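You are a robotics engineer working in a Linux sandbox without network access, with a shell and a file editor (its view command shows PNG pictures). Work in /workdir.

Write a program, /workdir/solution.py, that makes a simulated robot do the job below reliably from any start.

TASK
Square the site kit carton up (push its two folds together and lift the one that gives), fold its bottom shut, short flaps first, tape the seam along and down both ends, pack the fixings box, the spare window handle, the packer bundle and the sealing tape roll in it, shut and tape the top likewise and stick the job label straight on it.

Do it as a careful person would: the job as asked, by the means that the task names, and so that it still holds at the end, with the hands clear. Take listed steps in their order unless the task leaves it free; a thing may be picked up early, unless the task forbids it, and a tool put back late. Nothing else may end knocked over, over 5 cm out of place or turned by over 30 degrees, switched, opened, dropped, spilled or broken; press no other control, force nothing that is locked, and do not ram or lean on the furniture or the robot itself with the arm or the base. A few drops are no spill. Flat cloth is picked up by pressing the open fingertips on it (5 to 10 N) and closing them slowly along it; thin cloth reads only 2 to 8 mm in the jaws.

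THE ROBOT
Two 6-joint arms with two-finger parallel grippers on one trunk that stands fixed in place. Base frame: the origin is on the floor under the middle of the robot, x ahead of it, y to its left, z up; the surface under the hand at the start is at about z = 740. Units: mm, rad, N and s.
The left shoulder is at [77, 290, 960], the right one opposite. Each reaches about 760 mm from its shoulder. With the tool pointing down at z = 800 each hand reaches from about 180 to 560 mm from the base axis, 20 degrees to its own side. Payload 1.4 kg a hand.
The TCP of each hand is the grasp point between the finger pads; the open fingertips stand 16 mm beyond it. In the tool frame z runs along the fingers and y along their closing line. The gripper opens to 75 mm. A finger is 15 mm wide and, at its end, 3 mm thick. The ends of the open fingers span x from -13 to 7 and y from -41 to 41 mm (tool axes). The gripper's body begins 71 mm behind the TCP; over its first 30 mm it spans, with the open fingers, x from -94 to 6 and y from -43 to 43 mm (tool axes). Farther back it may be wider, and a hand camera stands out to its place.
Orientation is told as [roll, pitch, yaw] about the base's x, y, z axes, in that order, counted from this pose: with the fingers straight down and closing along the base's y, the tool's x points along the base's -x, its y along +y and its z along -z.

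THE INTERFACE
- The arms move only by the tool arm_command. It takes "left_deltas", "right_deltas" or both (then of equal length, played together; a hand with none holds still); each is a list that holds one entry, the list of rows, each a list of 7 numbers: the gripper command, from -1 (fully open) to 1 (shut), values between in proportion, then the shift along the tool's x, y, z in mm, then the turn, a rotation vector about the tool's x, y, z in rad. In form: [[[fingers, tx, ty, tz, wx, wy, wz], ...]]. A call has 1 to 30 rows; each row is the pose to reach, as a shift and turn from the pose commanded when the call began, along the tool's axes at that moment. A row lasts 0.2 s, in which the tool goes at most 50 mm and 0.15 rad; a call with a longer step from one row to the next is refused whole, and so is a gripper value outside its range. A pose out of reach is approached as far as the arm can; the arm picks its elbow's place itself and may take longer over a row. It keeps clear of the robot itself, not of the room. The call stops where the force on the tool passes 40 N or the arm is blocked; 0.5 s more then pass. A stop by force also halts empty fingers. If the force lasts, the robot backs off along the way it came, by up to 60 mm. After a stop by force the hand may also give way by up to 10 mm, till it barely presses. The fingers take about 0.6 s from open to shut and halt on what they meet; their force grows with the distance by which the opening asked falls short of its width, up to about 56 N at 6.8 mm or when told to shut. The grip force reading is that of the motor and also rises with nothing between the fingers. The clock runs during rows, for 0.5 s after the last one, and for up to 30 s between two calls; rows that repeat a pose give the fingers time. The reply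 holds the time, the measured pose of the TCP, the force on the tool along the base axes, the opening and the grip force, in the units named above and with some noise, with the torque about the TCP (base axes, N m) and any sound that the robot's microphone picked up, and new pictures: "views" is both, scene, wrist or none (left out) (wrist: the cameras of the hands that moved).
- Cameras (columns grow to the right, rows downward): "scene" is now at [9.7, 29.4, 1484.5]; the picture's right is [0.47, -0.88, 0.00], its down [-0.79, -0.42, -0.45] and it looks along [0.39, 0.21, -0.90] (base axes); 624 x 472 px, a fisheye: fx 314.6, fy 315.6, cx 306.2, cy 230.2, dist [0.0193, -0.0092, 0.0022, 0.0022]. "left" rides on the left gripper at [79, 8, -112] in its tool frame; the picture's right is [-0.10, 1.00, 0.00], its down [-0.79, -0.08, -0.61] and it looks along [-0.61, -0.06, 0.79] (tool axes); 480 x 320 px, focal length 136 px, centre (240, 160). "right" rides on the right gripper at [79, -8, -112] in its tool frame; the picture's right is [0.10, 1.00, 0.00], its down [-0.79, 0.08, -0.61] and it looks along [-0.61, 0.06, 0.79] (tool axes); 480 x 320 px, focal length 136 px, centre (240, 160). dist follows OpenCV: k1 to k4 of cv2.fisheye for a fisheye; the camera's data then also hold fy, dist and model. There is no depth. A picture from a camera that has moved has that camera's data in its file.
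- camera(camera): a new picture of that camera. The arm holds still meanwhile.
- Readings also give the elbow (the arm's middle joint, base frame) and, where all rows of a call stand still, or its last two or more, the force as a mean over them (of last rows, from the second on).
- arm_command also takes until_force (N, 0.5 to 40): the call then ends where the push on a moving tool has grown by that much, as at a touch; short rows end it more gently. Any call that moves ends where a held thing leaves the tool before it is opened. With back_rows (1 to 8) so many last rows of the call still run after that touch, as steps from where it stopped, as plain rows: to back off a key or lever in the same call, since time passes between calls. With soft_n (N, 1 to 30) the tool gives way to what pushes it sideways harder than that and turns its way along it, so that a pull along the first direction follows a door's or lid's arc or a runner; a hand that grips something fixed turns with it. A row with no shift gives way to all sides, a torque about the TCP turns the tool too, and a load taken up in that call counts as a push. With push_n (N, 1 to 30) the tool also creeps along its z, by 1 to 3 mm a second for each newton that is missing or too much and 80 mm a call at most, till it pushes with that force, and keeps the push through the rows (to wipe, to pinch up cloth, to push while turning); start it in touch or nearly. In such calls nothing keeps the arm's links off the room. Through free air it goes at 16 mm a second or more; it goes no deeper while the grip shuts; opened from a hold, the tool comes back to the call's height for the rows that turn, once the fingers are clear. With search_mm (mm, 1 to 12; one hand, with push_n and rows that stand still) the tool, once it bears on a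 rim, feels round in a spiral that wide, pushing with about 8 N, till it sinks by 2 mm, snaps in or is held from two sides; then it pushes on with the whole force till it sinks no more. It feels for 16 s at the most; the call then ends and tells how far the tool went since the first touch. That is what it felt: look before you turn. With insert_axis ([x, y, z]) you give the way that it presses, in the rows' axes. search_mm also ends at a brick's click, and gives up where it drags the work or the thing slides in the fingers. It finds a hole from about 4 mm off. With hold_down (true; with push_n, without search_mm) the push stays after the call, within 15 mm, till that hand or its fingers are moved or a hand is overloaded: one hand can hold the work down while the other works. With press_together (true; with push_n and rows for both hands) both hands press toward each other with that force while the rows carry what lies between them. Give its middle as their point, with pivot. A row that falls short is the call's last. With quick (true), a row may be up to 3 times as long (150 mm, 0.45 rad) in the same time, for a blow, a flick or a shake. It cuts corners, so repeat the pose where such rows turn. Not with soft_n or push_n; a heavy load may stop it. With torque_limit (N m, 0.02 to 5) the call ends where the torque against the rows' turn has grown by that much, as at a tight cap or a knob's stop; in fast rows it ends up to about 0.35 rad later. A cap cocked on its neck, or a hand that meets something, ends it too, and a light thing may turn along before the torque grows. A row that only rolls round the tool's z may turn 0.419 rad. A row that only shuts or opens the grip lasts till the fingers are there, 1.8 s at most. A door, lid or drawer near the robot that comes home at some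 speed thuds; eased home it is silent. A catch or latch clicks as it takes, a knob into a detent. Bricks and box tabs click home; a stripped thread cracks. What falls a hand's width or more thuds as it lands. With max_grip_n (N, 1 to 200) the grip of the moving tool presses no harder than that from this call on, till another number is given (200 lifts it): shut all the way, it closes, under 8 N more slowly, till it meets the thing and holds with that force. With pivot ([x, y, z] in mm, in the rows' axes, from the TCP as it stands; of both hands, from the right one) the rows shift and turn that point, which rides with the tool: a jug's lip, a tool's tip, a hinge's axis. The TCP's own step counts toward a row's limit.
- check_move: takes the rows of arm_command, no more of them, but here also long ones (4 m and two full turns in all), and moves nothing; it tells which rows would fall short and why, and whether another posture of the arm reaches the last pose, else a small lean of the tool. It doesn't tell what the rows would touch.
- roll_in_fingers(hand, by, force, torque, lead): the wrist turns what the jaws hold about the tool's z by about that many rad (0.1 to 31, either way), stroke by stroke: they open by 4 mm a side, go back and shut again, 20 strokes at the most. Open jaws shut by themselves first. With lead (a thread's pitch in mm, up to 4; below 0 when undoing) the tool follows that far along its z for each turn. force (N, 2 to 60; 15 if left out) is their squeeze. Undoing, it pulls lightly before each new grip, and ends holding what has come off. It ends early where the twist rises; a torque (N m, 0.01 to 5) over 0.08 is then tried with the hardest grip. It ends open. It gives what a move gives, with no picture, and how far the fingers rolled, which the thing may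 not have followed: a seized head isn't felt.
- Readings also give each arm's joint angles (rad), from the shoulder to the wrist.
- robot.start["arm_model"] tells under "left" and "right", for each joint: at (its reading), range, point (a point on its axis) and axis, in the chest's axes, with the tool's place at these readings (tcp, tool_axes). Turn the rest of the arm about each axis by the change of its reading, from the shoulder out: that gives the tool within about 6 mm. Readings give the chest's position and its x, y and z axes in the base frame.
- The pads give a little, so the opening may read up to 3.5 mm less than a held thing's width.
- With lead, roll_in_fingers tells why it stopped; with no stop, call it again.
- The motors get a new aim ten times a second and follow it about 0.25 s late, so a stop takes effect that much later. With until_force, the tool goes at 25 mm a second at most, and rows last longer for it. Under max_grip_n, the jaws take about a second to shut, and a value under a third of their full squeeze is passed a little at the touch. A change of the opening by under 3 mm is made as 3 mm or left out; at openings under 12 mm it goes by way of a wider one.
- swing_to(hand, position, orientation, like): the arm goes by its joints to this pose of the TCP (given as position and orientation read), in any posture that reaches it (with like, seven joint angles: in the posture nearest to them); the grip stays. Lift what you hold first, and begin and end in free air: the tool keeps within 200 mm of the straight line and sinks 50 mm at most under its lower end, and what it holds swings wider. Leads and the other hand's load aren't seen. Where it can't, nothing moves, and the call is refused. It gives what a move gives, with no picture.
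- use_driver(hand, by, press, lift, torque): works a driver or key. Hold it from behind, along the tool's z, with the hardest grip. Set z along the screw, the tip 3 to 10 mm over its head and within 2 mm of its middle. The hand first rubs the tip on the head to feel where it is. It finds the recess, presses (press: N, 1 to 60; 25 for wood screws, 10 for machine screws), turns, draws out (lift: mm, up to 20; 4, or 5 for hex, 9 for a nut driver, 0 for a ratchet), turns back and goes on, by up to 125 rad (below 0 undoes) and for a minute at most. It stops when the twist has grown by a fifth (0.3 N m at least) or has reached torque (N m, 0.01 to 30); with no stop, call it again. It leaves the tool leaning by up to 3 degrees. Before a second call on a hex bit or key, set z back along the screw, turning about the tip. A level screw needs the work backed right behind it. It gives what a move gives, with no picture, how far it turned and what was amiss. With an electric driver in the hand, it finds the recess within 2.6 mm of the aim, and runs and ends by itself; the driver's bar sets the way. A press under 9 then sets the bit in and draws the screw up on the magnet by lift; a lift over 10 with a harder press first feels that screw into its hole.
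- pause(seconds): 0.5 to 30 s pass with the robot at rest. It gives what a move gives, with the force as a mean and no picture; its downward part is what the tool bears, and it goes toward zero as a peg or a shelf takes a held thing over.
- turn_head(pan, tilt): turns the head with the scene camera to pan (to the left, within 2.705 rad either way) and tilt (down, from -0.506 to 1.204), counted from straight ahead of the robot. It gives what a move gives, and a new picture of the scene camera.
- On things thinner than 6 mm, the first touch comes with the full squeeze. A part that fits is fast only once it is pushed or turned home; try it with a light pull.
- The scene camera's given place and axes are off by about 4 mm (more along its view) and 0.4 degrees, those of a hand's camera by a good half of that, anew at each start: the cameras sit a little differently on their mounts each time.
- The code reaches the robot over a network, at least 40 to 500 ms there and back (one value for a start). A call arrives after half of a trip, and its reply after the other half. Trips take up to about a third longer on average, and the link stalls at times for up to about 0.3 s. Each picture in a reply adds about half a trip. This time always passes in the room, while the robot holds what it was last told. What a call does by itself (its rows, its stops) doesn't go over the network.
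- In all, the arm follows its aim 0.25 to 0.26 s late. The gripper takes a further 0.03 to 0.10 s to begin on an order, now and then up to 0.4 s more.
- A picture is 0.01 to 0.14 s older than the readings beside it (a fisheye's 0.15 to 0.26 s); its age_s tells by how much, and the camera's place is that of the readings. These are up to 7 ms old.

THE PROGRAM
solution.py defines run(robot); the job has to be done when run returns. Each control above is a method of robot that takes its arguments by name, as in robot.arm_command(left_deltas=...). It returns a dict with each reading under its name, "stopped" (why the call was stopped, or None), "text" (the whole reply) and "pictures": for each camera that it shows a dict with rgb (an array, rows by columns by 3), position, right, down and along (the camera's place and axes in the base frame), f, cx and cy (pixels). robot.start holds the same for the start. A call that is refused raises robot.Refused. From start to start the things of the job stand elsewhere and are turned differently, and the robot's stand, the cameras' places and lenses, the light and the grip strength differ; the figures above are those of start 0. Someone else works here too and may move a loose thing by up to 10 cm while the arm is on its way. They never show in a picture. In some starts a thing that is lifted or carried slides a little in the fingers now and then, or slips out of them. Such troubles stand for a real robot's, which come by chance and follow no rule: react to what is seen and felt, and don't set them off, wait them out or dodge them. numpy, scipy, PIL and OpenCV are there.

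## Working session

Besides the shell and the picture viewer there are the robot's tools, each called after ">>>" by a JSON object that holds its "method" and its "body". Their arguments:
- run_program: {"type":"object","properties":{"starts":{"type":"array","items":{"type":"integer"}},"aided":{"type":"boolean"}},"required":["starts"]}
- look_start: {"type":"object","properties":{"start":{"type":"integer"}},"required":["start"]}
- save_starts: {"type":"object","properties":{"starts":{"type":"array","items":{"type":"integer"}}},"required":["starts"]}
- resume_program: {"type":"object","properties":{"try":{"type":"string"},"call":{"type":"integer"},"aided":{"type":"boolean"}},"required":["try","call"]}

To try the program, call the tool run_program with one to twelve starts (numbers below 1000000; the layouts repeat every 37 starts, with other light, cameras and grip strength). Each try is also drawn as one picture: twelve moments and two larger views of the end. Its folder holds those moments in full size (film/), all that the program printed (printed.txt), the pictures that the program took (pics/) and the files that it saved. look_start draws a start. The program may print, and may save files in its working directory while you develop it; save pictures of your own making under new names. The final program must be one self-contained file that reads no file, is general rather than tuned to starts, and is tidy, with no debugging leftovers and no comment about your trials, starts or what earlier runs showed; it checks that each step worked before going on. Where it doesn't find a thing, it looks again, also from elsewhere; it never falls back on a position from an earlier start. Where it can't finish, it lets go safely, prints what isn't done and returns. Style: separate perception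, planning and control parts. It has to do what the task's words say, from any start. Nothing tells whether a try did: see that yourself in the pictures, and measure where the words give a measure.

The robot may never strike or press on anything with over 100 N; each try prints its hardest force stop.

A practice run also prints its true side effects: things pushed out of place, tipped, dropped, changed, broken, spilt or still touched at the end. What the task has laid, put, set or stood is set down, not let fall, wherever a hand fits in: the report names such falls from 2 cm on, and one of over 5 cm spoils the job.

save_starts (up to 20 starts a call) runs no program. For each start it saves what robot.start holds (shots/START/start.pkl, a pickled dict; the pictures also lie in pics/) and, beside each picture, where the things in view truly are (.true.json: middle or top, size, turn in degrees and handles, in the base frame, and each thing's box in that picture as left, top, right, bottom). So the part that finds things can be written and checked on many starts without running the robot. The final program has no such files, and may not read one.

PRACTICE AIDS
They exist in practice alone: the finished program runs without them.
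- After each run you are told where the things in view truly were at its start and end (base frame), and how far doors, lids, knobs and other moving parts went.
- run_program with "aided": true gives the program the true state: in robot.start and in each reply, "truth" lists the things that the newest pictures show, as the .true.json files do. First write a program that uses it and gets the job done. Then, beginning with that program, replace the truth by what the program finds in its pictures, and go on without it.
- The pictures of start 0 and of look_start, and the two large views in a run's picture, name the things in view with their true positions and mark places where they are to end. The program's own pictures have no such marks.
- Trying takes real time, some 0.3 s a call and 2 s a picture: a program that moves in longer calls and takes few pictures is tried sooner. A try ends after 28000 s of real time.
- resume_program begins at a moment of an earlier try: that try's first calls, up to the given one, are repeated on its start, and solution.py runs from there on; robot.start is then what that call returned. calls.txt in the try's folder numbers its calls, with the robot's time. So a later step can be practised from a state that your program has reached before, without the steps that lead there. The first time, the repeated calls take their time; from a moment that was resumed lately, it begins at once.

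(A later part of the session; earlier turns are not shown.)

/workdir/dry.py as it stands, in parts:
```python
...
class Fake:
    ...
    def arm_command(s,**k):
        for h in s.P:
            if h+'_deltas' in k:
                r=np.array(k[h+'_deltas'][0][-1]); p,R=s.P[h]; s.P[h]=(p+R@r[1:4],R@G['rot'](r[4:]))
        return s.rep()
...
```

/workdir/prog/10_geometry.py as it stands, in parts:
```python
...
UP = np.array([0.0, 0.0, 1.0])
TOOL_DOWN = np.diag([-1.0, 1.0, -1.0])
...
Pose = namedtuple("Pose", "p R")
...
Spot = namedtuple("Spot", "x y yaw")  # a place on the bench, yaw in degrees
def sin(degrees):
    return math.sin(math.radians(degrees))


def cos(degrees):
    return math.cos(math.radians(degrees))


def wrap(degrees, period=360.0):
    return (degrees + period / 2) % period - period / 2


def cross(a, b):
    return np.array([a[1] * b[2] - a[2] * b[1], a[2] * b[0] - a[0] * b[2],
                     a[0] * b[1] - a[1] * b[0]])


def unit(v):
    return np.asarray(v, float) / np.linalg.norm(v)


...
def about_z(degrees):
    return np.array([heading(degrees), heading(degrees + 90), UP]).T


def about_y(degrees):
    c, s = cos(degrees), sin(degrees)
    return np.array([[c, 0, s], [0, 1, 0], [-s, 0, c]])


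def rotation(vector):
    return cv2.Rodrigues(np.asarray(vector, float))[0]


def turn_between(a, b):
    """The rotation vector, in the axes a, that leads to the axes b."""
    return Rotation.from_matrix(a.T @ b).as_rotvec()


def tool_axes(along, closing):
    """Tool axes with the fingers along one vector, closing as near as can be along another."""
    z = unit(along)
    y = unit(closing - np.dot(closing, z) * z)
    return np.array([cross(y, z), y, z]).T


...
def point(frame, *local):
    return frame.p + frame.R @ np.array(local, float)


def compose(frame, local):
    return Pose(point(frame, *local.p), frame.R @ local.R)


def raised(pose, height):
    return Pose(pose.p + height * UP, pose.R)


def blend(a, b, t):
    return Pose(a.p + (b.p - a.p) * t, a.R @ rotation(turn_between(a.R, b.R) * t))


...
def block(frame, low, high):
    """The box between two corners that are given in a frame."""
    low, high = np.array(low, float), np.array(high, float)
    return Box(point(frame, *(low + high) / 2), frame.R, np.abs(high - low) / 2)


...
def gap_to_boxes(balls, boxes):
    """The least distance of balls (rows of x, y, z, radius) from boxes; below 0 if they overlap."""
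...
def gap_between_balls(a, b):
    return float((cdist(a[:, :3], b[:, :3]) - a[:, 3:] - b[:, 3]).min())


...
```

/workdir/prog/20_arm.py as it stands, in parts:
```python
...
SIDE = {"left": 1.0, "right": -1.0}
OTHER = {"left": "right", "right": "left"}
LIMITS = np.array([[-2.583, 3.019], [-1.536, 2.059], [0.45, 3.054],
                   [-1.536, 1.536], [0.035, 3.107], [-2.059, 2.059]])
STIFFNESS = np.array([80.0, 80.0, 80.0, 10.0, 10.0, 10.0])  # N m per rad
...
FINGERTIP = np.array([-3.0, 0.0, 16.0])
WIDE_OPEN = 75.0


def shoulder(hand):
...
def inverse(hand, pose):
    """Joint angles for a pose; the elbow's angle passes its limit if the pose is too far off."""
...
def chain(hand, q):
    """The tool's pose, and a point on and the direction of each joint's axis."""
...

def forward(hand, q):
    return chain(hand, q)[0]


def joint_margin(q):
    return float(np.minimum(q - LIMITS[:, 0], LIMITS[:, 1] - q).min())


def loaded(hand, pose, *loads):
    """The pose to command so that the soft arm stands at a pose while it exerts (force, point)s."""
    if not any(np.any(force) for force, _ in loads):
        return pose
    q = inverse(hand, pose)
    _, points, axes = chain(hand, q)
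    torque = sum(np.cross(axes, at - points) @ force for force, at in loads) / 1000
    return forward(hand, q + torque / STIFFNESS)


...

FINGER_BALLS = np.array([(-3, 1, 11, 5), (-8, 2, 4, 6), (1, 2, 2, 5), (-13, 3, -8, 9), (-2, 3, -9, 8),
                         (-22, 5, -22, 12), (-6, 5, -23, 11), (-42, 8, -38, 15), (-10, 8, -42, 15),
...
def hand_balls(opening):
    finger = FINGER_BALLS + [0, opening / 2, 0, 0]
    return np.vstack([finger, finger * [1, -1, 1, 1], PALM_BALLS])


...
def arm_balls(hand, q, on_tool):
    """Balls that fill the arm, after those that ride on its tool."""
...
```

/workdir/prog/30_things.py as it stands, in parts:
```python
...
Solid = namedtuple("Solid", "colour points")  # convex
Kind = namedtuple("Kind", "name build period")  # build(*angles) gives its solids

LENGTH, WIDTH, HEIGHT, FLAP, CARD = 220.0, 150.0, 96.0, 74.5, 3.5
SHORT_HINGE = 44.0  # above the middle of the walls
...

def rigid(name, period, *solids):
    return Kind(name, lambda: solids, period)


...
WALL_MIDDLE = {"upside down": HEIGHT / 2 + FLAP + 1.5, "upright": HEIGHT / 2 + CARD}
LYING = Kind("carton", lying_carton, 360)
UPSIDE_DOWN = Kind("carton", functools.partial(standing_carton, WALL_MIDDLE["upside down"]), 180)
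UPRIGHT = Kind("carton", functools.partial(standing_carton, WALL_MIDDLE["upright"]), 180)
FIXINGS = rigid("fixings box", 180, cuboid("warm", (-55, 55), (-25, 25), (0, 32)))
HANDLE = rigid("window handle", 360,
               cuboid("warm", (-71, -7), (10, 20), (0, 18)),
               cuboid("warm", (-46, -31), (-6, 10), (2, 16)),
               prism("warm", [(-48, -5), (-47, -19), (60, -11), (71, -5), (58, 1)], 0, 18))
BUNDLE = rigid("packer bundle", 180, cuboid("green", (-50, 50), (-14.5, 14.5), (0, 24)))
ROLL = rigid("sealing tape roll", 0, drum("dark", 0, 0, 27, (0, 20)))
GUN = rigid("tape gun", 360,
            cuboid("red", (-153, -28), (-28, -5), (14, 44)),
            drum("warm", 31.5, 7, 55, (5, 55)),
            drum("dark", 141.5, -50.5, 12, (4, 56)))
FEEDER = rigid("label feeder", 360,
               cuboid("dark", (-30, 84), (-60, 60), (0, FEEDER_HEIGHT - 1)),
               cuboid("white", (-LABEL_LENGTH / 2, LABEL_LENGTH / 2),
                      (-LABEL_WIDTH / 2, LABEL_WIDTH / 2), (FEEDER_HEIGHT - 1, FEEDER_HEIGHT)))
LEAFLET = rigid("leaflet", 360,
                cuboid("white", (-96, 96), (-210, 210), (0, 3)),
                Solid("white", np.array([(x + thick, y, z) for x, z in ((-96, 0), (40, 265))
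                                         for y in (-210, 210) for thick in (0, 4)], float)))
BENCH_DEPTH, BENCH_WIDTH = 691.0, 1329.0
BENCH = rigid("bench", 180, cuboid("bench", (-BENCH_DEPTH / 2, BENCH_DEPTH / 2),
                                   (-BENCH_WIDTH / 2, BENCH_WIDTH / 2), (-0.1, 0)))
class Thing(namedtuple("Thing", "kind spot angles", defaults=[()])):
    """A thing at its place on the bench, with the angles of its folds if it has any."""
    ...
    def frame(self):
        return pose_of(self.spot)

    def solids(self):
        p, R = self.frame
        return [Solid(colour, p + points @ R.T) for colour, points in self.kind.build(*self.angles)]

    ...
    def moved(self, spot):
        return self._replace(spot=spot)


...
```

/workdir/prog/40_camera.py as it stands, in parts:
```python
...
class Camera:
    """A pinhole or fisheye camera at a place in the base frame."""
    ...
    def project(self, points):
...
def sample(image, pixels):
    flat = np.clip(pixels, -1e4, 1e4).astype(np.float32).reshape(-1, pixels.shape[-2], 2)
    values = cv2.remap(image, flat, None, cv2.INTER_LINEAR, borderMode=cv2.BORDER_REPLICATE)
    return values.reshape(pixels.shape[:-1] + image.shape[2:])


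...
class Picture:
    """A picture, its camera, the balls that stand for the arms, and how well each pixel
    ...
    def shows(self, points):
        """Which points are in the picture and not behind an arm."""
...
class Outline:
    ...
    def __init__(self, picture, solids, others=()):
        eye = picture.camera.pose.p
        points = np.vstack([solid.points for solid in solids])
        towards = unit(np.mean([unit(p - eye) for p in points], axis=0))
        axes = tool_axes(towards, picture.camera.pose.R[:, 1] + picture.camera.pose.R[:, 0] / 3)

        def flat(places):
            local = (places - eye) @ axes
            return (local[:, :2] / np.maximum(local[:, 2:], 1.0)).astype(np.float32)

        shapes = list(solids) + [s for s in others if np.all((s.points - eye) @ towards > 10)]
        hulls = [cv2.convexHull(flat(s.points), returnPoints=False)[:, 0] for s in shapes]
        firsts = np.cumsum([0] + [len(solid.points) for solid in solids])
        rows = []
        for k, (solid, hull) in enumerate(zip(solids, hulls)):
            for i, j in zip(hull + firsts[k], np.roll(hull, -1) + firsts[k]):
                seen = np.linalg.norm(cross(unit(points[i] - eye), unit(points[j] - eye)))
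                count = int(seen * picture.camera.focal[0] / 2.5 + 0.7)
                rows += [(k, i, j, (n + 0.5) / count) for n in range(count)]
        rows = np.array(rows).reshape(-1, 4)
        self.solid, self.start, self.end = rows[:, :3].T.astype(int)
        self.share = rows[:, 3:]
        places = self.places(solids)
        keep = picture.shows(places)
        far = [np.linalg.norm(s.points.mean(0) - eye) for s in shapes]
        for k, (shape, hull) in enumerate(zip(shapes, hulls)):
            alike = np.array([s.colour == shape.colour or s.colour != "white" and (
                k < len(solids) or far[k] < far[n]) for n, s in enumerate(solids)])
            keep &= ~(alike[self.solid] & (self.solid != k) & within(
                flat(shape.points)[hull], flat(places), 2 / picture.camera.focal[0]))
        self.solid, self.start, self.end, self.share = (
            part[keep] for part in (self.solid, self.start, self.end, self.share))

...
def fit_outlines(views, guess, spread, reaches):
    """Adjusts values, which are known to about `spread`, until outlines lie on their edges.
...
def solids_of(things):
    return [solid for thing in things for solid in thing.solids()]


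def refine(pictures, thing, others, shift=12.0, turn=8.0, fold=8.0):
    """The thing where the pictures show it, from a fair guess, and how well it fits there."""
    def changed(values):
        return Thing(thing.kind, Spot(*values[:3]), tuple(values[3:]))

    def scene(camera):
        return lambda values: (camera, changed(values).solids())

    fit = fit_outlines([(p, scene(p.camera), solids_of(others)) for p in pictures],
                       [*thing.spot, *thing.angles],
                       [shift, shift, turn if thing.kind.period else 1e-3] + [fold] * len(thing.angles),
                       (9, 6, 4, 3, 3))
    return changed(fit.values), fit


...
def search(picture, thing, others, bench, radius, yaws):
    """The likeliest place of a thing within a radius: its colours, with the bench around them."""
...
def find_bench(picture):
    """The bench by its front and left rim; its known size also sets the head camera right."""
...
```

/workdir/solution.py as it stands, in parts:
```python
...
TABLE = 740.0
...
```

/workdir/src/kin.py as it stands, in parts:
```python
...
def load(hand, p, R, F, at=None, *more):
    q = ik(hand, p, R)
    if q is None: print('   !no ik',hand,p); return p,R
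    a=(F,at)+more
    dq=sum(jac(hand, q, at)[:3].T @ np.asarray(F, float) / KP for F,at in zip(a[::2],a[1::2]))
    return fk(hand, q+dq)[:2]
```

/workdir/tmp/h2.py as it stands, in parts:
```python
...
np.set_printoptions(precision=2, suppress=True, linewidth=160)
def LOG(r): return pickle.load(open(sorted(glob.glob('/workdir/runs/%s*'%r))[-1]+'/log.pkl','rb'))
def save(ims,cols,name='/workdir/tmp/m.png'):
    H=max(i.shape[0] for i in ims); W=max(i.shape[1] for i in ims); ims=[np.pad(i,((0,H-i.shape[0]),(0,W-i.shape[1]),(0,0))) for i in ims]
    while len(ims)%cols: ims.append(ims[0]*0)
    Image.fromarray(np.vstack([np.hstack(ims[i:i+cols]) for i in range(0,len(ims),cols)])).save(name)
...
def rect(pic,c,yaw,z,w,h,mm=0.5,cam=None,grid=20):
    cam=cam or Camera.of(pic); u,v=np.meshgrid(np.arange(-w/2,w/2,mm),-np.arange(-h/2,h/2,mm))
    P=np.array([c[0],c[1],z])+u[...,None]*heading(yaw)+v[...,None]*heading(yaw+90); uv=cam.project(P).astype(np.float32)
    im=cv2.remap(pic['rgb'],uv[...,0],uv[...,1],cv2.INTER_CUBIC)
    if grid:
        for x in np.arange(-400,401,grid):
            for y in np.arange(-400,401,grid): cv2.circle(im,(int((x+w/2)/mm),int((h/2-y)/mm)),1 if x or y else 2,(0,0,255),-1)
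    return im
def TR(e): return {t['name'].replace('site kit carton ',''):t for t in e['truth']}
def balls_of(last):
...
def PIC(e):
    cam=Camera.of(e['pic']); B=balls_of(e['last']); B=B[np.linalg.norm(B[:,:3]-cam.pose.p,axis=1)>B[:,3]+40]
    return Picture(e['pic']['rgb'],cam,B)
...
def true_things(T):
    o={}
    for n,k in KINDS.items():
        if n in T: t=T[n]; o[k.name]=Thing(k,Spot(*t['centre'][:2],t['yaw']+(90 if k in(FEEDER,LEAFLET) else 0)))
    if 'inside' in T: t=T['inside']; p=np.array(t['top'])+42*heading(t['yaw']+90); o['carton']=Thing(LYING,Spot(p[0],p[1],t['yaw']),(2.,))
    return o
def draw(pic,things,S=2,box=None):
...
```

```bash
cd /workdir
python3 - <<'E'
s=open('prog/20_arm.py').read()
a=s.index('def loaded('); b=s.index('FINGER_BALLS =')
s=s[:a]+'''def give(hand, q, at):
    """How far each joint gives way, per newton along each axis, when the tool pushes at a point."""
    _, points, axes = chain(hand, q)
    return np.cross(axes, at - points) / 1000 / STIFFNESS[:, None]


class Calibration(namedtuple("Calibration", "joints shift mount")):
    """What has to be added to an arm's joint readings, to its place and to its camera's pose."""

    SPREAD = np.array([0.03] * 6 + [4.0] * 3 + [2.0] * 3 + [0.004] * 3)

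    @classmethod
    def of(cls, values):
        return cls(values[:6], values[6:9], Pose(values[9:12], rotation(values[12:])))

    def tool(self, hand, q):
        p, R = forward(hand, q + self.joints)
        return Pose(p + self.shift, R)

    def readings(self, hand, pose):
        return inverse(hand, Pose(pose.p - self.shift, pose.R)) - self.joints


'''+s[b:]
s=s.replace('''def forward(hand, q):''','''def resting(hand):
    return Pose(np.array([130.0, 570.0 * SIDE[hand], 1010.0]), about_z(75 * SIDE[hand]) @ TOOL_DOWN)


def forward(hand, q):''')
s=s.replace('WIDE_OPEN = 75.0\n','''WIDE_OPEN = 75.0
FRICTION = np.array([10.0, 22.0, 20.0, 18.0, 14.0, 10.0])  # the joints' dead bands, in mrad
''')
s+='''

BASE = Pose(np.zeros(3), np.eye(3))
TRUNK = [block(BASE, (-100, -420, 860), (160, 420, 895)), block(BASE, (-40, -40, 890), (45, 40, 1550))]
'''
open('prog/20_arm.py','w').write(s)
s=open('prog/10_geometry.py').read()
s=s.replace('''def raised(''','''def seen_from(frame, pose):
    return Pose(frame.R.T @ (pose.p - frame.p), frame.R.T @ pose.R)


def raised(''').replace('''def about_y(''','''def about_x(degrees):
    c, s = cos(degrees), sin(degrees)
    return np.array([[1, 0, 0], [0, c, -s], [0, s, c]])


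def about_y(''')
open('prog/10_geometry.py','w').write(s)
s=open('prog/40_camera.py').read()
s=s.replace('''        towards = unit(np.mean([unit(p - eye) for p in points], axis=0))
        axes = tool_axes(towards, picture.camera.pose.R[:, 1] + picture.camera.pose.R[:, 0] / 3)
''','''        towards = -UP if eye[2] > points[:, 2].max() + 40 else unit(points.mean(0) - eye)
        axes = tool_axes(towards, np.array([0.6, 0.7, 0.4]))
''').replace('''[s for s in others if np.all((s.points - eye) @ towards > 10)]''','''[s for s in others if np.all((s.points - eye) @ towards > 10)]''')
s=s.replace('''s.colour == shape.colour or s.colour != "white" and (
                k < len(solids) or far[k] < far[n]) for n, s in enumerate(solids)])''','''s.colour == shape.colour or (s.colour != "white" if k < len(solids) else
                                                         s.colour == "bench" or far[k] < far[n])
                              for n, s in enumerate(solids)])''')
s+='''

def fit_hand(hand, sightings, things):
    """A hand's calibration from its pictures of known things.

    A sighting is a picture, the joint readings and the camera's pose on the tool.
    """
    def scene(camera, q, on_tool, solids):
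        def seen(values):
            calibration = Calibration.of(values)
            eye = compose(compose(calibration.tool(hand, q), on_tool), calibration.mount)
            return camera.at(eye), solids
        return seen

    views = [(picture, scene(picture.camera, q, on_tool, thing.solids()),
              solids_of(other for other in things if other is not thing and other.kind is not BENCH))
             for picture, q, on_tool in sightings for thing in things if thing.kind is not LEAFLET]
    fit = fit_outlines(views, np.zeros(15), Calibration.SPREAD, (22, 16, 10, 6, 4, 3))
    return Calibration.of(fit.values), fit


def slots_favour(picture, flat):
    """How much darker the flat carton is where its slots should be than where they would be
    if it lay the other way round."""
    def darkest(x):
        places = np.array([[point(flat.frame, x + dx, side * y, 8) for dx in range(-12, 13, 2)]
                           for side in (-1, 1) for y in range(55, 116, 4)])
        light = sample(picture.light, picture.camera.project(places))[picture.shows(places).all(1)]
        return np.mean(np.median(light, axis=1) - light.min(axis=1)) if len(light) else 0.0

    return darkest(WIDTH - LENGTH / 2) - darkest(LENGTH / 2)


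def turned_round(flat):
    return flat.moved(Spot(*point(flat.frame, WIDTH, 0, 0)[:2], wrap(flat.spot.yaw + 180)))


def fits(fit):
    return fit.points >= 12 and fit.support >= 0.5


def find(picture, thing, others, bench, radius):
    """Searches for a thing around its place, however it is turned. None if it is not seen."""
    thing, _ = search(picture, thing, others, bench, radius, np.arange(0, thing.kind.period or 1, 10))
    thing, score = search(picture, thing, others, bench, 30, thing.spot.yaw + np.arange(-8, 9, 4))
    thing, fit = refine([picture], thing, others)
    return thing if fits(fit) and score > 0.55 else None
'''
open('prog/40_camera.py','w').write(s)
E
cat > prog/50_plan.py <<'E'
# --------------------------------------------------------------------------------------
# Planning
# --------------------------------------------------------------------------------------

Aim = namedtuple("Aim", "pose force at", defaults=[np.zeros(3), None])  # pushing with force at a point


def surroundings(things):
    """The boxes that the arms have to keep clear of: the bench and these things on it."""
    top = block(BASE, (190, -1200, TABLE - 200), (1200, 1200, TABLE))
    return [top] + [box for thing in things for box in thing.boxes()]


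def clearance(hand, q, on_tool, boxes, other_arm=None):
    balls = arm_balls(hand, q, on_tool)
    gaps = [gap_to_boxes(balls, boxes), gap_to_boxes(balls[:-10], TRUNK)]
    if other_arm is not None:
        gaps.append(gap_between_balls(balls, other_arm))
    return min(gaps)


def route(hand, start, goal, on_tool, boxes, other_arm, margin=30.0):
    """Joint angles to pass through on a free way from start to goal, or None."""
    def room(q):
        return clearance(hand, q, on_tool, boxes, other_arm)

    ends = [(q, room(q) - 3) for q in (start, goal)]

    def free(a, b):
        count = int(np.abs(b - a).max() / 0.05) + 2
        for t in sorted(np.linspace(0, 1, count), key=lambda t: abs(t - 0.5)):
            q = a + (b - a) * t
            if room(q) < min(margin, *(gap + 40 * np.abs(q - end).max() for end, gap in ends)):
                return False
        return True

    def drawn_back(q, up, back):
        p, R = forward(hand, q)
        return np.clip(inverse(hand, Pose(p + up * UP - back * R[:, 2], R)), *(LIMITS + (0.05, -0.05)).T)

    if free(start, goal):
        return [goal]
    trees = [[[end]] for end in (start, goal)]
    for tree, end in zip(trees, (start, goal)):
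        for up, back in ((50, 0), (0, 50), (120, 0), (60, 80), (200, 40)):
            if free(end, drawn_back(end, up, back)):
                tree.append([end, drawn_back(end, up, back)])
    for out, home in itertools.product(*trees):
        if free(out[-1], home[-1]):
            return out[1:] + home[::-1]
    chance = np.random.default_rng(0)
    for n in range(500):
        grown, other = trees[n % 2], trees[1 - n % 2]
        q = start + (goal - start) * chance.random() + chance.normal(size=6) * (0.25 + n / 800)
        way = min(grown, key=lambda way: np.linalg.norm(way[-1] - q))
        if joint_margin(q) > 0.05 and free(way[-1], q):
            grown.append(way + [q])
            for back in sorted(other, key=lambda way: np.linalg.norm(way[-1] - q))[:3]:
                if free(q, back[-1]):
                    out, home = (grown[-1], back) if n % 2 == 0 else (back, grown[-1])
                    return out[1:] + home[::-1]
    return None


def viewpoints(hand):
    """Poses above the bench, in postures like those of the work, for calibrating a hand."""
    s = SIDE[hand]
    return [Pose(np.array([x, y * s, z]), about_z(yaw * s) @ about_y(-pitch) @ about_x(-lean * s)
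                 @ TOOL_DOWN @ about_z(roll * s))
            for x, y, z, yaw, pitch, lean, roll in ((370, 330, 930, -70, 0, 0, 0),
                                                    (330, 150, 940, -10, -10, 0, 0),
                                                    (420, 60, 930, 10, 10, 45, -15),
                                                    (500, 130, 920, -20, 40, 0, -80),
                                                    (470, 200, 920, -10, 35, 0, 85))]
E
cat > prog/60_control.py <<'E'
# --------------------------------------------------------------------------------------
# Control
# --------------------------------------------------------------------------------------

class Trouble(Exception):
    """A step did not go as it should."""


Load = namedtuple("Load", "weight centre balls")  # what a hand carries, in its tool's axes
NOTHING = Load(0.0, np.zeros(3), np.zeros((0, 4)))


class Arms:
    """Moves the hands to true poses, making up for their errors and for their softness."""

    def __init__(self, robot):
        self.robot = robot
        self.reply = robot.start
        self.calibration = {hand: Calibration.of(np.zeros(15)) for hand in SIDE}
        self.told = {hand: self.read(hand) for hand in SIDE}
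        self.asked = {hand: self.opening(hand) for hand in SIDE}
        self.load = dict.fromkeys(SIDE, NOTHING)
        self.trim = {hand: np.zeros(3) for hand in SIDE}
        self.unsure = set(SIDE)  # hands whose commanded pose is not known exactly
        self.heard = ""

    def read(self, hand):
        turn = Rotation.from_euler("xyz", self.reply[hand + "_orientation"]).as_matrix()
        return Pose(np.array(self.reply[hand + "_position"], float), turn @ TOOL_DOWN)

    def opening(self, hand):
        return float(self.reply[hand + "_opening"])

    def joints(self, hand):
        return inverse(hand, self.read(hand))

    def pose(self, hand):
        return self.calibration[hand].tool(hand, self.joints(hand))

    def tip(self, hand):
        return point(self.pose(hand), *FINGERTIP)

    def on_tool(self, hand):
        return np.vstack([self.load[hand].balls, hand_balls(max(self.opening(hand), 0.0))])

    def balls(self, hand):
        return arm_balls(hand, inverse(hand, self.pose(hand)), self.on_tool(hand))

    def sag(self, hand, pose):
        weight, centre, _ = self.load[hand]
        return give(hand, inverse(hand, pose), point(pose, *centre)) @ (weight * UP)

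    def felt(self, hand, at):
        """The force that the tool puts on something at a point, from how its joints give way."""
        pose = self.pose(hand)
        bent = inverse(hand, self.told[hand]) - self.joints(hand) - self.sag(hand, pose)
        return np.linalg.lstsq(give(hand, inverse(hand, pose), at) / FRICTION[:, None],
                               bent / FRICTION, rcond=None)[0]

    def order(self, hand, aim):
        """The pose to command for an aim."""
        pose, force, at = aim if isinstance(aim, Aim) else Aim(aim)
        q = self.calibration[hand].readings(hand, Pose(pose.p + self.trim[hand], pose.R))
        q += self.sag(hand, pose)
        if at is not None:
            q += give(hand, inverse(hand, pose), at) @ force
        return forward(hand, within_limits(q))

    def play(self, rows, **options):
        for first in range(0, len(rows), 30):
            part, deltas = rows[first:first + 30], {}
            for hand in part[0]:
                p, R = self.told[hand]
                deltas[hand + "_deltas"] = [[[1 - 2 * self.asked[hand] / WIDE_OPEN,
                                              *(R.T @ (row[hand].p - p)).tolist(),
                                              *turn_between(R, row[hand].R).tolist()] for row in part]]
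            self.reply = self.robot.arm_command(**deltas, **options)
            self.told.update(part[-1])
            self.heard += " " + str(self.reply.get("heard") or "")
            short = [f"{key}: {self.reply[key]}" for key in self.reply if "out of reach" in key]
            if self.reply["stopped"] or short:
                self.told = {hand: self.read(hand) for hand in SIDE}
                self.unsure = set(SIDE)
                raise Trouble(self.reply["stopped"] or short[0])

    def move(self, step=20.0, turn=0.1, stay=0, **paths):
        """Takes each hand through its list of aims, in straight lines and in step with the other."""
        last, rows = dict(self.told), []
        for k in range(max(len(path) for path in paths.values())):
            goal = {hand: self.order(hand, path[min(k, len(path) - 1)]) for hand, path in paths.items()}
            count = math.ceil(max(max(np.linalg.norm(goal[hand].p - last[hand].p) / step,
                                      np.linalg.norm(turn_between(last[hand].R, goal[hand].R)) / turn, 1)
                                  for hand in goal))
            rows += [{hand: reachable(hand, blend(last[hand], goal[hand], n / count)) for hand in goal}
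                     for n in range(1, count + 1)]
            last.update(goal)
        self.play(rows + rows[-1:] * stay)

    def settle(self, hand, aim, free=(1, 1, 1), tolerance=1.5, tries=5, step=8.0):
        """Goes to an aim and trims out what friction leaves; free is a weight for each base axis
        or a matrix that keeps the directions to be trimmed."""
        pose = aim.pose if isinstance(aim, Aim) else aim
        for _ in range(tries):
            self.move(step, 0.05, 1, **{hand: [aim]})
            miss = np.dot(free if np.ndim(free) == 2 else np.diag(free), pose.p - self.pose(hand).p)
            if np.linalg.norm(miss) < tolerance:
                break
            self.trim[hand] = np.clip(self.trim[hand] + np.clip(0.7 * miss, -6, 6), -20, 20)
        return float(np.linalg.norm(miss))

    def fingers(self, force=None, **openings):
        self.asked.update(openings)
        self.play([{hand: self.told[hand] for hand in openings}] * 5,
                  **({"max_grip_n": force} if force else {}))

    def travel(self, hand, goal, boxes):
        """Goes by the joints to a pose, keeping clear of the boxes and of the other arm."""
        self.trim[hand] = np.zeros(3)
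        here = within_limits(inverse(hand, self.pose(hand)))
        way = route(hand, here, within_limits(inverse(hand, goal)), self.on_tool(hand), boxes,
                    self.balls(OTHER[hand]))
        if way is None:
            raise Trouble(f"the {hand} hand finds no free way")
        path = []
        for q in way:
            count = int(np.abs(q - here).max() / 0.11) + 2
            shares = [*np.linspace(0, 1, count + 1)[1:-1], 1 - 0.4 / count, 1]
            path += [forward(hand, here + (q - here) * share) for share in shares]
            here = q
        self.move(25.0 if self.load[hand].weight else 45.0, 0.14, 1, **{hand: path})

    def swing(self, hand, goal):
        """Lets the robot find the way, which also makes the commanded pose known exactly."""
        pose = self.order(hand, goal)
        self.reply = self.robot.swing_to(
            hand=hand, position=pose.p.tolist(), like=np.insert(inverse(hand, pose), 2, 0.0).tolist(),
            orientation=Rotation.from_matrix(pose.R @ TOOL_DOWN).as_euler("xyz").tolist())
        self.told[hand] = pose
        self.unsure.discard(hand)

    def rest(self, boxes, hands=tuple(SIDE)):
        for hand in hands:
            if np.linalg.norm(self.pose(hand).p - resting(hand).p) > 40:
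                self.travel(hand, resting(hand), boxes)
            if hand in self.unsure:
                self.swing(hand, resting(hand))


class Eyes:
    """Takes pictures, with the cameras' places set right."""

    AHEAD = -0.12

    def __init__(self, robot, arms):
        self.robot, self.arms = robot, arms
        self.tints, self.pan, self.head_error = {}, None, {}

    def take(self, name):
        data = self.robot.camera(camera=name)["pictures"][name]
        camera = Camera.of(data)
        balls = np.vstack([self.arms.balls(hand) for hand in SIDE])
        given = camera.pose
        if name in SIDE:
            camera.pose = compose(compose(self.arms.pose(name), seen_from(self.arms.read(name), given)),
                                  self.arms.calibration[name].mount)
        away = np.linalg.norm(balls[:, :3] - camera.pose.p, axis=1) > balls[:, 3] + 60
        picture = Picture(data["rgb"], camera, balls[away], self.tints.get(name))
        self.tints[name] = picture.tint
        return picture, given

    def wrist(self, hand):
        return self.take(hand)[0]

    def sighting(self, hand):
        picture, given = self.take(hand)
        return picture, self.arms.joints(hand), seen_from(self.arms.read(hand), given)

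    def head(self, pan=AHEAD):
        if pan != self.pan:
            self.robot.turn_head(pan=pan, tilt=1.05)
            self.pan = pan
        picture, given = self.take("scene")
        picture.camera = picture.camera.at(compose(given, self.head_error or BASE))
        return picture

    def bench(self):
        """Finds the bench, and by it the head camera's error."""
        for pan in (self.AHEAD, -0.5, 0.3):
            picture = self.head(pan)
            given = picture.camera.pose
            bench, fit = find_bench(picture)
            if fits(fit):
                self.head_error = seen_from(given, picture.camera.pose)
                return bench
        raise Trouble("the bench is not seen")
E
python3 - <<'E'
s=open('prog/20_arm.py').read()
s=s.replace('''def give(''','''def within_limits(q):
    return np.clip(q, LIMITS[:, 0] + 0.015, LIMITS[:, 1] - 0.015)


def reachable(hand, pose):
    """The pose itself, or a near one that keeps inside the joints' limits."""
    q = inverse(hand, pose)
    return pose if joint_margin(q) > 0.01 else forward(hand, within_limits(q))


def give(''')
open('prog/20_arm.py','w').write(s)
E
cat > prog/70_job.py <<'E'
# --------------------------------------------------------------------------------------
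# The job
# --------------------------------------------------------------------------------------

CONTENTS = (FIXINGS, HANDLE, BUNDLE, ROLL)


class Job:
    def __init__(self, robot):
        self.arms = Arms(robot)
        self.eyes = Eyes(robot, self.arms)
        self.bench = None
        self.things = {}  # what lies or stands on the bench, by name

    def others(self, *names):
        return [thing for name, thing in self.things.items() if name not in names]

    def boxes(self, *names):
        return surroundings(self.others(*names))

    def seek(self, thing, picture, radius):
        """Finds a thing: near where it was, anywhere on the bench, then with the head turned."""
        others = self.others(thing.kind.name)
        middle = thing.moved(self.bench.spot._replace(x=self.bench.spot.x - 80))
        for pan, start, reach in ((None, thing, radius), (None, middle, 660),
                                  (0.3, middle, 660), (-0.6, middle, 660)):
            if reach:
                found = find(picture if pan is None else self.eyes.head(pan), start, others, self.bench, reach)
                if found:
                    return found
        raise Trouble(f"the {thing.kind.name} is not seen")

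    def survey(self):
        for hand in SIDE:
            self.arms.swing(hand, resting(hand))
        self.bench = self.eyes.bench()
        picture = self.eyes.head()
        for kind in (LYING, GUN, LEAFLET, FEEDER, *CONTENTS):
            unplaced = Thing(kind, self.bench.spot, (2.0,) if kind is LYING else ())
            self.things[kind.name] = self.seek(unplaced, picture, 0)
        if slots_favour(picture, self.things["carton"]) < 0:
            self.things["carton"] = turned_round(self.things["carton"])

    def calibrate(self):
        for hand in SIDE:
            sightings = []
            for pose in viewpoints(hand):
                self.arms.travel(hand, pose, self.boxes())
                sightings.append(self.eyes.sighting(hand))
            self.arms.rest(self.boxes())
            self.arms.calibration[hand], fit = fit_hand(hand, sightings, [self.bench, *self.others()])
E
python3 - <<'E'
exec(open('/workdir/tmp/h2.py').read())
for h in SIDE:
    for P in viewpoints(h):
        q=inverse(h,P); B=arm_balls(h,q,hand_balls(75)); cam=compose(P,Pose(np.array([79,0,-112.]),np.eye(3))); d=P.R@unit([-0.25,0,1])
        print(h,q,'m %.2f'%joint_margin(q),'low %.0f'%(B[:,2]-B[:,3])[:-5].min(),'trunk %.0f'%gap_to_boxes(B[:-10],TRUNK),'sees',(cam.p+d*(740-cam.p[2])/d[2]).round())
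    q=inverse(h,resting(h)); print(q,clearance(h,q,hand_balls(75),surroundings([])))
E
```

```text
left [ 0.03  0.22  1.78  1.14  1.57 -1.19] m 0.39 low 914 trunk 170 sees [369. 333. 740.]
left [0.44 0.47 1.45 1.39 1.52 0.27] m 0.14 low 924 trunk 162 sees [295. 156. 740.]
left [0.3  0.34 1.89 0.36 0.96 0.84] m 0.93 low 890 trunk 173 sees [ 502. -118.  740.]
left [0.26 0.29 1.95 0.21 1.51 1.33] m 0.73 low 883 trunk 203 sees [646.  85. 740.]
left [ 0.39  0.17  2.06  0.32  1.69 -1.31] m 0.75 low 884 trunk 189 sees [594. 174. 740.]
[-1.32  0.2   1.48  1.46  1.57 -0.01] 171.94447486677817
right [ 0.03  0.22  1.78  1.14  1.57 -1.19] m 0.39 low 914 trunk 170 sees [ 369. -333.  740.]
right [0.44 0.47 1.45 1.39 1.52 0.27] m 0.14 low 924 trunk 162 sees [ 295. -156.  740.]
right [0.3  0.34 1.89 0.36 0.96 0.84] m 0.93 low 890 trunk 173 sees [502. 118. 740.]
right [0.26 0.29 1.95 0.21 1.51 1.33] m 0.73 low 883 trunk 203 sees [646. -85. 740.]
right [ 0.39  0.17  2.06  0.32  1.69 -1.31] m 0.75 low 884 trunk 189 sees [ 594. -174.  740.]
[-1.32  0.2   1.48  1.46  1.57 -0.01] 171.94447486677817
```

```bash
cd /workdir; df -h . | tail -1; du -sh runs; ls runs/050_start41 runs/050_start41/pics | head -30; head -12 runs/050_start41/calls.txt; ls runs/049*/pics | head -4; ls runs | tail -3
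```

```text
/dev/vda        252G  2.7G   79G   4% /
1.1G	runs
runs/050_start41:
calls.txt
film
film.png
log.pkl
pics
printed.txt
solution.py

runs/050_start41/pics:
000_left.json
000_left.png
000_right.json
000_right.png
000_scene.json
000_scene.png
003_scene.json
003_scene.png
004_scene.json
004_scene.png
005_scene.json
005_scene.png
006_scene.json
006_scene.png
007_scene.json
007_scene.png
008_scene.json
008_scene.png
011_left.json
011_left.png
1 1.3 s swing_to
2 3.4 s swing_to
3 4.7 s turn_head
4 4.9 s camera
5 6.5 s turn_head
6 6.8 s camera
7 8.7 s turn_head
8 8.9 s camera
9 14.4 s arm_command
10 14.6 s camera
11 18.7 s arm_command
12 18.8 s camera
266_scene.json
266_scene.png
267_scene.json
267_scene.png
050_start52
050_start60
050_start65
```

```bash
cd /workdir; cat > prog/90_dev.py <<'E'
import pickle, traceback, time
np.set_printoptions(precision=1, suppress=True, linewidth=170)
ALLKINDS={k:v for k,v in list(globals().items()) if isinstance(v,Kind)}
def plain(x):
    if isinstance(x,Kind): return ('#kind',[k for k,v in ALLKINDS.items() if v is x][0])
    if isinstance(x,tuple) and hasattr(x,'_fields'): return ('#nt',type(x).__name__,[plain(v) for v in x])
    if isinstance(x,Camera): return ('#cam',plain(x.pose),x.focal,x.centre,x.distortion)
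    if isinstance(x,dict): return {k:plain(v) for k,v in x.items() if k not in ('pictures','robot','arms','eyes','arm_model','text')}
    if isinstance(x,(list,tuple)): return type(x)(plain(v) for v in x)
    return x
def fancy(x):
    if isinstance(x,tuple) and len(x) and isinstance(x[0],str) and x[0][:1]=='#':
        if x[0]=='#kind': return ALLKINDS[x[1]]
        if x[0]=='#cam': return Camera(fancy(x[1]),*x[2:])
        return globals()[x[1]](*[fancy(v) for v in x[2]])
    if isinstance(x,dict): return {k:fancy(v) for k,v in x.items()}
    if isinstance(x,(list,tuple)): return type(x)(fancy(v) for v in x)
    return x
class Spy:
    def __init__(s,robot): s.r=robot; s.start=robot.start; s.Refused=robot.Refused; s.n=0; s.T={}; s.calls=[]; s.pics=[]; s.notes=[]; s.job=None; s.raw=None
    def __getattr__(s,name):
        def call(**k):
            r=getattr(s.r,name)(**k); s.n+=1; s.raw=r
            for t in r.get('truth') or []: s.T[t['name'].replace('site kit carton ','')]=t
            if 'left_position' in r:
                import sys; f=sys._getframe(1); st=[]
                while f: st.append('%s:%d'%(f.f_code.co_name,f.f_lineno)); f=f.f_back
                s.calls.append(dict(n=s.n,name=name,stack=st[:8],reply=plain({a:b for a,b in r.items() if a!='truth'})))
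            return r
        return call
SPY=None
def note(*a):
    SPY.notes.append('#%d '%SPY.n+' '.join('%.2f'%x if isinstance(x,float) else str(x) for x in a))
def say(*a): note(*a); print(SPY.notes[-1])
_take=Eyes.take
def take(self,name):
    p,g=_take(self,name); j=SPY.job
    SPY.pics.append(dict(n=SPY.n,cam=name,rgb=SPY.raw['pictures'][name]['rgb'],picture=p,given=plain(g),things=plain(j.things),bench=plain(j.bench),truth=SPY.raw.get('truth'),step=SPY.step,q={h:self.arms.joints(h) for h in SIDE},read=plain({h:self.arms.read(h) for h in SIDE}),cal=plain(self.arms.calibration)))
    return p,g
Eyes.take=take
def state(job): return plain(dict(job=vars(job),A=vars(job.arms),E=vars(job.eyes),n=SPY.n,T=SPY.T))
def dump():
    P=[dict(e,picture=None,camera=plain(e['picture'].camera),balls=e['picture'].arms,tint=e['picture'].tint) for e in SPY.pics]
    pickle.dump(dict(pics=P,calls=SPY.calls,notes=SPY.notes),open('log.pkl','wb')); open('notes.txt','w').write('\n'.join(SPY.notes)+'\n')
def run(robot):
    global SPY
    SPY=Spy(robot); job=SPY.job=Job(SPY); at=None; SPY.step=''
    if RESUME:
        d=fancy(pickle.loads(RESUME)); vars(job).update(d['job']); vars(job.arms).update(d['A']); vars(job.eyes).update(d['E']); SPY.n=d['n']; SPY.T=d['T']; at=d['at']
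    try:
        for k,(name,step) in enumerate(dev_steps(job)):
            if at is not None and k<=at: continue
            SPY.step=name; t0=time.process_time(); step(); note('== %d %s'%(k,name),'cpu',time.process_time()-t0,'clock',job.arms.reply['clock'])
            pickle.dump(dict(state(job),at=k),open('ck_%d.pkl'%k,'wb'))
            if STOP is not None and k>=STOP: break
        say('ended after',k,name)
    except Exception as e:
        say('FAILED in',k,name,repr(e)); note(traceback.format_exc()); print(traceback.format_exc().splitlines()[-3])
    finally: dump()
E
cat > prog/95_exp.py <<'E'
def hovers(job):
    A=job.arms; job.eyes.head()
    for h,names in (('left',[k.name for k in CONTENTS]),('right',['tape gun'])):
        for n in names:
            t=job.things[n]; c=[]
            for yaw in (0,180):
                for tl in (0,-15,15,-30,30):
                    P=Pose(point(t.frame,-20 if h=='right' else 0,0,150 if h=='right' else 110),about_z(t.spot.yaw+yaw)@about_y(tl)@TOOL_DOWN); c.append((min(joint_margin(inverse(h,P)),0.2)-abs(tl)/1000,P))
            m,P=max(c,key=lambda c:c[0])
            if m>0.03 and clearance(h,inverse(h,P),hand_balls(75),job.boxes())>15:
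                A.travel(h,P,job.boxes()); job.eyes.wrist(h)
        A.rest(job.boxes())
def dev_steps(job): return [('survey',job.survey),('calibrate',job.calibrate),('hovers',lambda:hovers(job))]
E
cat > build.sh <<'E'
#!/bin/sh
# build.sh final | build.sh dev [STOP [RUN CK]]
if [ "$1" = final ]; then cat prog/[0-8]*.py > solution.py; exit; fi
python3 - "$@" <<'P' > tmp/res.py
import sys,glob,pickle
print('STOP=%s'%(sys.argv[2] if len(sys.argv)>2 else None))
if len(sys.argv)>4:
    r=sorted(glob.glob('runs/%s*'%sys.argv[3]))[-1]; b=open(r+'/ck_%s.pkl'%sys.argv[4],'rb').read()
    print('RESUME=%r'%b); print(r,'call',pickle.loads(b)['n'],file=sys.stderr)
else: print('RESUME=None')
P
cat prog/[0-9]*.py tmp/res.py > solution.py; python3 -m py_compile solution.py
E
chmod +x build.sh; cat > tmp/h3.py <<'E'
exec(open('/workdir/tmp/h2.py').read())
_s=open('/workdir/prog/90_dev.py').read(); exec(_s[:_s.index('class Spy')])
def note(*a): pass
say=print
def RUN(r): return sorted(glob.glob('/workdir/runs/%s*'%r))[-1]
def PICS(r): return LOG(r)['pics']
def P3(e):
    p=Picture(e['rgb'],fancy(e['camera']),e['balls'],e['tint']); return p
def TT(e): return {t['name'].replace('site kit carton ',''):t for t in e['truth'] or []}
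def CK(r,k): return fancy(pickle.load(open(RUN(r)+'/ck_%d.pkl'%k,'rb')))
E
cat > tmp/p4.py <<'E'
exec(open('/workdir/tmp/h3.py').read())
class R:
    def __init__(s,e): s.e=e; s.start=e['last']
    def camera(s,camera): return dict(pictures={camera:s.e['pic']})
    def turn_head(s,**k): pass
    def swing_to(s,**k): return s.start
for r in ('050_start41','050_start65'):
    L=LOG(r); T={}
    for e in L[:9]: T.update(TR(e))
    tt=true_things(T); rb=R(L[0]); j=Job(rb); t0=time.time(); j.survey(); print(time.time()-t0)
    for n,t in j.things.items(): print(n,np.array(t.spot),(np.array(t.spot)-tt[n].spot) if n in tt else '')
    S=[]
    for e in L[3:8]: rb.e=e; j.arms.reply=e['last']; S.append(j.eyes.sighting('left'))
    t0=time.time(); c,f=fit_hand('left',S,[j.bench,*j.others()]); print(time.time()-t0,f.support,f.points,f.values*([1000]*6+[1]*6+[1000]*3))
    save([draw(p,[j.bench,*j.others()],1) for p,_,_ in S],3)
E
python3 tmp/p4.py
```

```text
Traceback (most recent call last):
  File "/workdir/tmp/p4.py", line 10, in <module>
    tt=true_things(T); rb=R(L[0]); j=Job(rb); t0=time.time(); j.survey(); print(time.time()-t0)
                                                              ~~~~~~~~^^
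  File "/workdir/prog/70_job.py", line 40, in survey
    self.things[kind.name] = self.seek(unplaced, picture, 0)
                             ~~~~~~~~~^^^^^^^^^^^^^^^^^^^^^^
  File "/workdir/prog/70_job.py", line 31, in seek
    raise Trouble(f"the {thing.kind.name} is not seen")
Trouble: the leaflet is not seen
```

```bash
cd /workdir; python3 - <<'E'
import re
s=open('prog/30_things.py').read()
s=s.replace('"name build period")  # build(*angles) gives its solids','"name build yaws")  # build(*angles) gives its solids')
s=s.replace('def rigid(name, period, *solids):\n    return Kind(name, lambda: solids, period)','def rigid(name, yaws, *solids):\n    return Kind(name, lambda: solids, yaws)')
s=s.replace('LENGTH, WIDTH, HEIGHT, FLAP','ANY_WAY, EITHER_END, ROUND, FACING = range(-180, 180, 10), range(-110, 70, 10), (0,), range(-40, 41, 8)\n\nLENGTH, WIDTH, HEIGHT, FLAP',1)
s=s.replace('"leaflet", 360','"leaflet", FACING').replace('"bench", 180','"bench", FACING').replace('roll", 0,','roll", ROUND,')
s=re.sub(r'(rigid\("[a-z ]+"), 360',r'\1, ANY_WAY',s); s=re.sub(r'(rigid\("[a-z ]+"), 180',r'\1, EITHER_END',s)
s=s.replace('lying_carton, 360)','lying_carton, ANY_WAY)').replace(']), 180)',']), EITHER_END)')
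open('prog/30_things.py','w').write(s)
s=open('prog/40_camera.py').read()
s=s.replace('turn if thing.kind.period else 1e-3','1e-3 if thing.kind.yaws == ROUND else turn').replace('np.arange(0, thing.kind.period or 1, 10)','thing.kind.yaws').replace('score > 0.55','score > 0.45')
open('prog/40_camera.py','w').write(s)
E
python3 tmp/p4.py
```

```text
Traceback (most recent call last):
  File "/workdir/tmp/p4.py", line 10, in <module>
    tt=true_things(T); rb=R(L[0]); j=Job(rb); t0=time.time(); j.survey(); print(time.time()-t0)
                                                              ~~~~~~~~^^
  File "/workdir/prog/70_job.py", line 40, in survey
    self.things[kind.name] = self.seek(unplaced, picture, 0)
                             ~~~~~~~~~^^^^^^^^^^^^^^^^^^^^^^
  File "/workdir/prog/70_job.py", line 31, in seek
    raise Trouble(f"the {thing.kind.name} is not seen")
Trouble: the label feeder is not seen
```

```bash
cd /workdir; cat > tmp/p5.py <<'E'
exec(open('/workdir/tmp/h3.py').read())
ims=[]
for r in ('050_start41','050_start65'):
    L=LOG(r); T={}
    for e in L[:9]: T.update(TR(e))
    tt=true_things(T); pic=PIC(L[0]); b,f=find_bench(pic)
    for n,t in tt.items():
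        u,f=refine([pic],t,[o for o in tt.values() if o is not t],fold=0.1); tt[n]=u; print(n,np.array(u.spot)-t.spot,'%.2f'%f.support,f.points,end=' | ')
    print()
    for n in ('label feeder','tape gun'):
        c=pic.camera.project(tt[n].frame.p+30*UP).astype(int); box=(c[0]-55,c[1]-55,c[0]+55,c[1]+55)
        ims.append(draw(pic,list(tt.values()),4,box))
        if n[0]=='l':
            for k in ('dark','white'): ims.append(cv2.resize(np.dstack([np.clip(pic.colours[k]*128+64,0,255).astype(np.uint8)]*3)[box[1]:box[3],box[0]:box[2]],None,fx=4,fy=4))
save(ims,4)
E
python3 tmp/p5.py
```

```text
fixings box [-0.5 -3.6  0.8] 1.00 52 | window handle [-3.5 -2.5 -0.2] 0.94 51 | packer bundle [-0.3 -1.9  0.4] 0.91 34 | sealing tape roll [-2.  -3.1  0. ] 1.00 30 | tape gun [ 3.6 -1.5  0.5] 0.74 121 | label feeder [-1.3 -1.3  0.8] 0.65 116 | carton [-0.5 -3.4  0.5] 0.99 153 | 
fixings box [2.6 0.7 0.9] 1.00 51 | window handle [ 6.3  0.7 -1.3] 0.96 45 | packer bundle [2.3 1.6 0.1] 0.85 39 | sealing tape roll [1.1 0.9 0. ] 1.00 39 | tape gun [2.4 1.8 0.1] 0.69 115 | label feeder [3.4 0.3 0.6] 0.70 120 | carton [1.3 0.3 0.3] 0.88 162 | 
```

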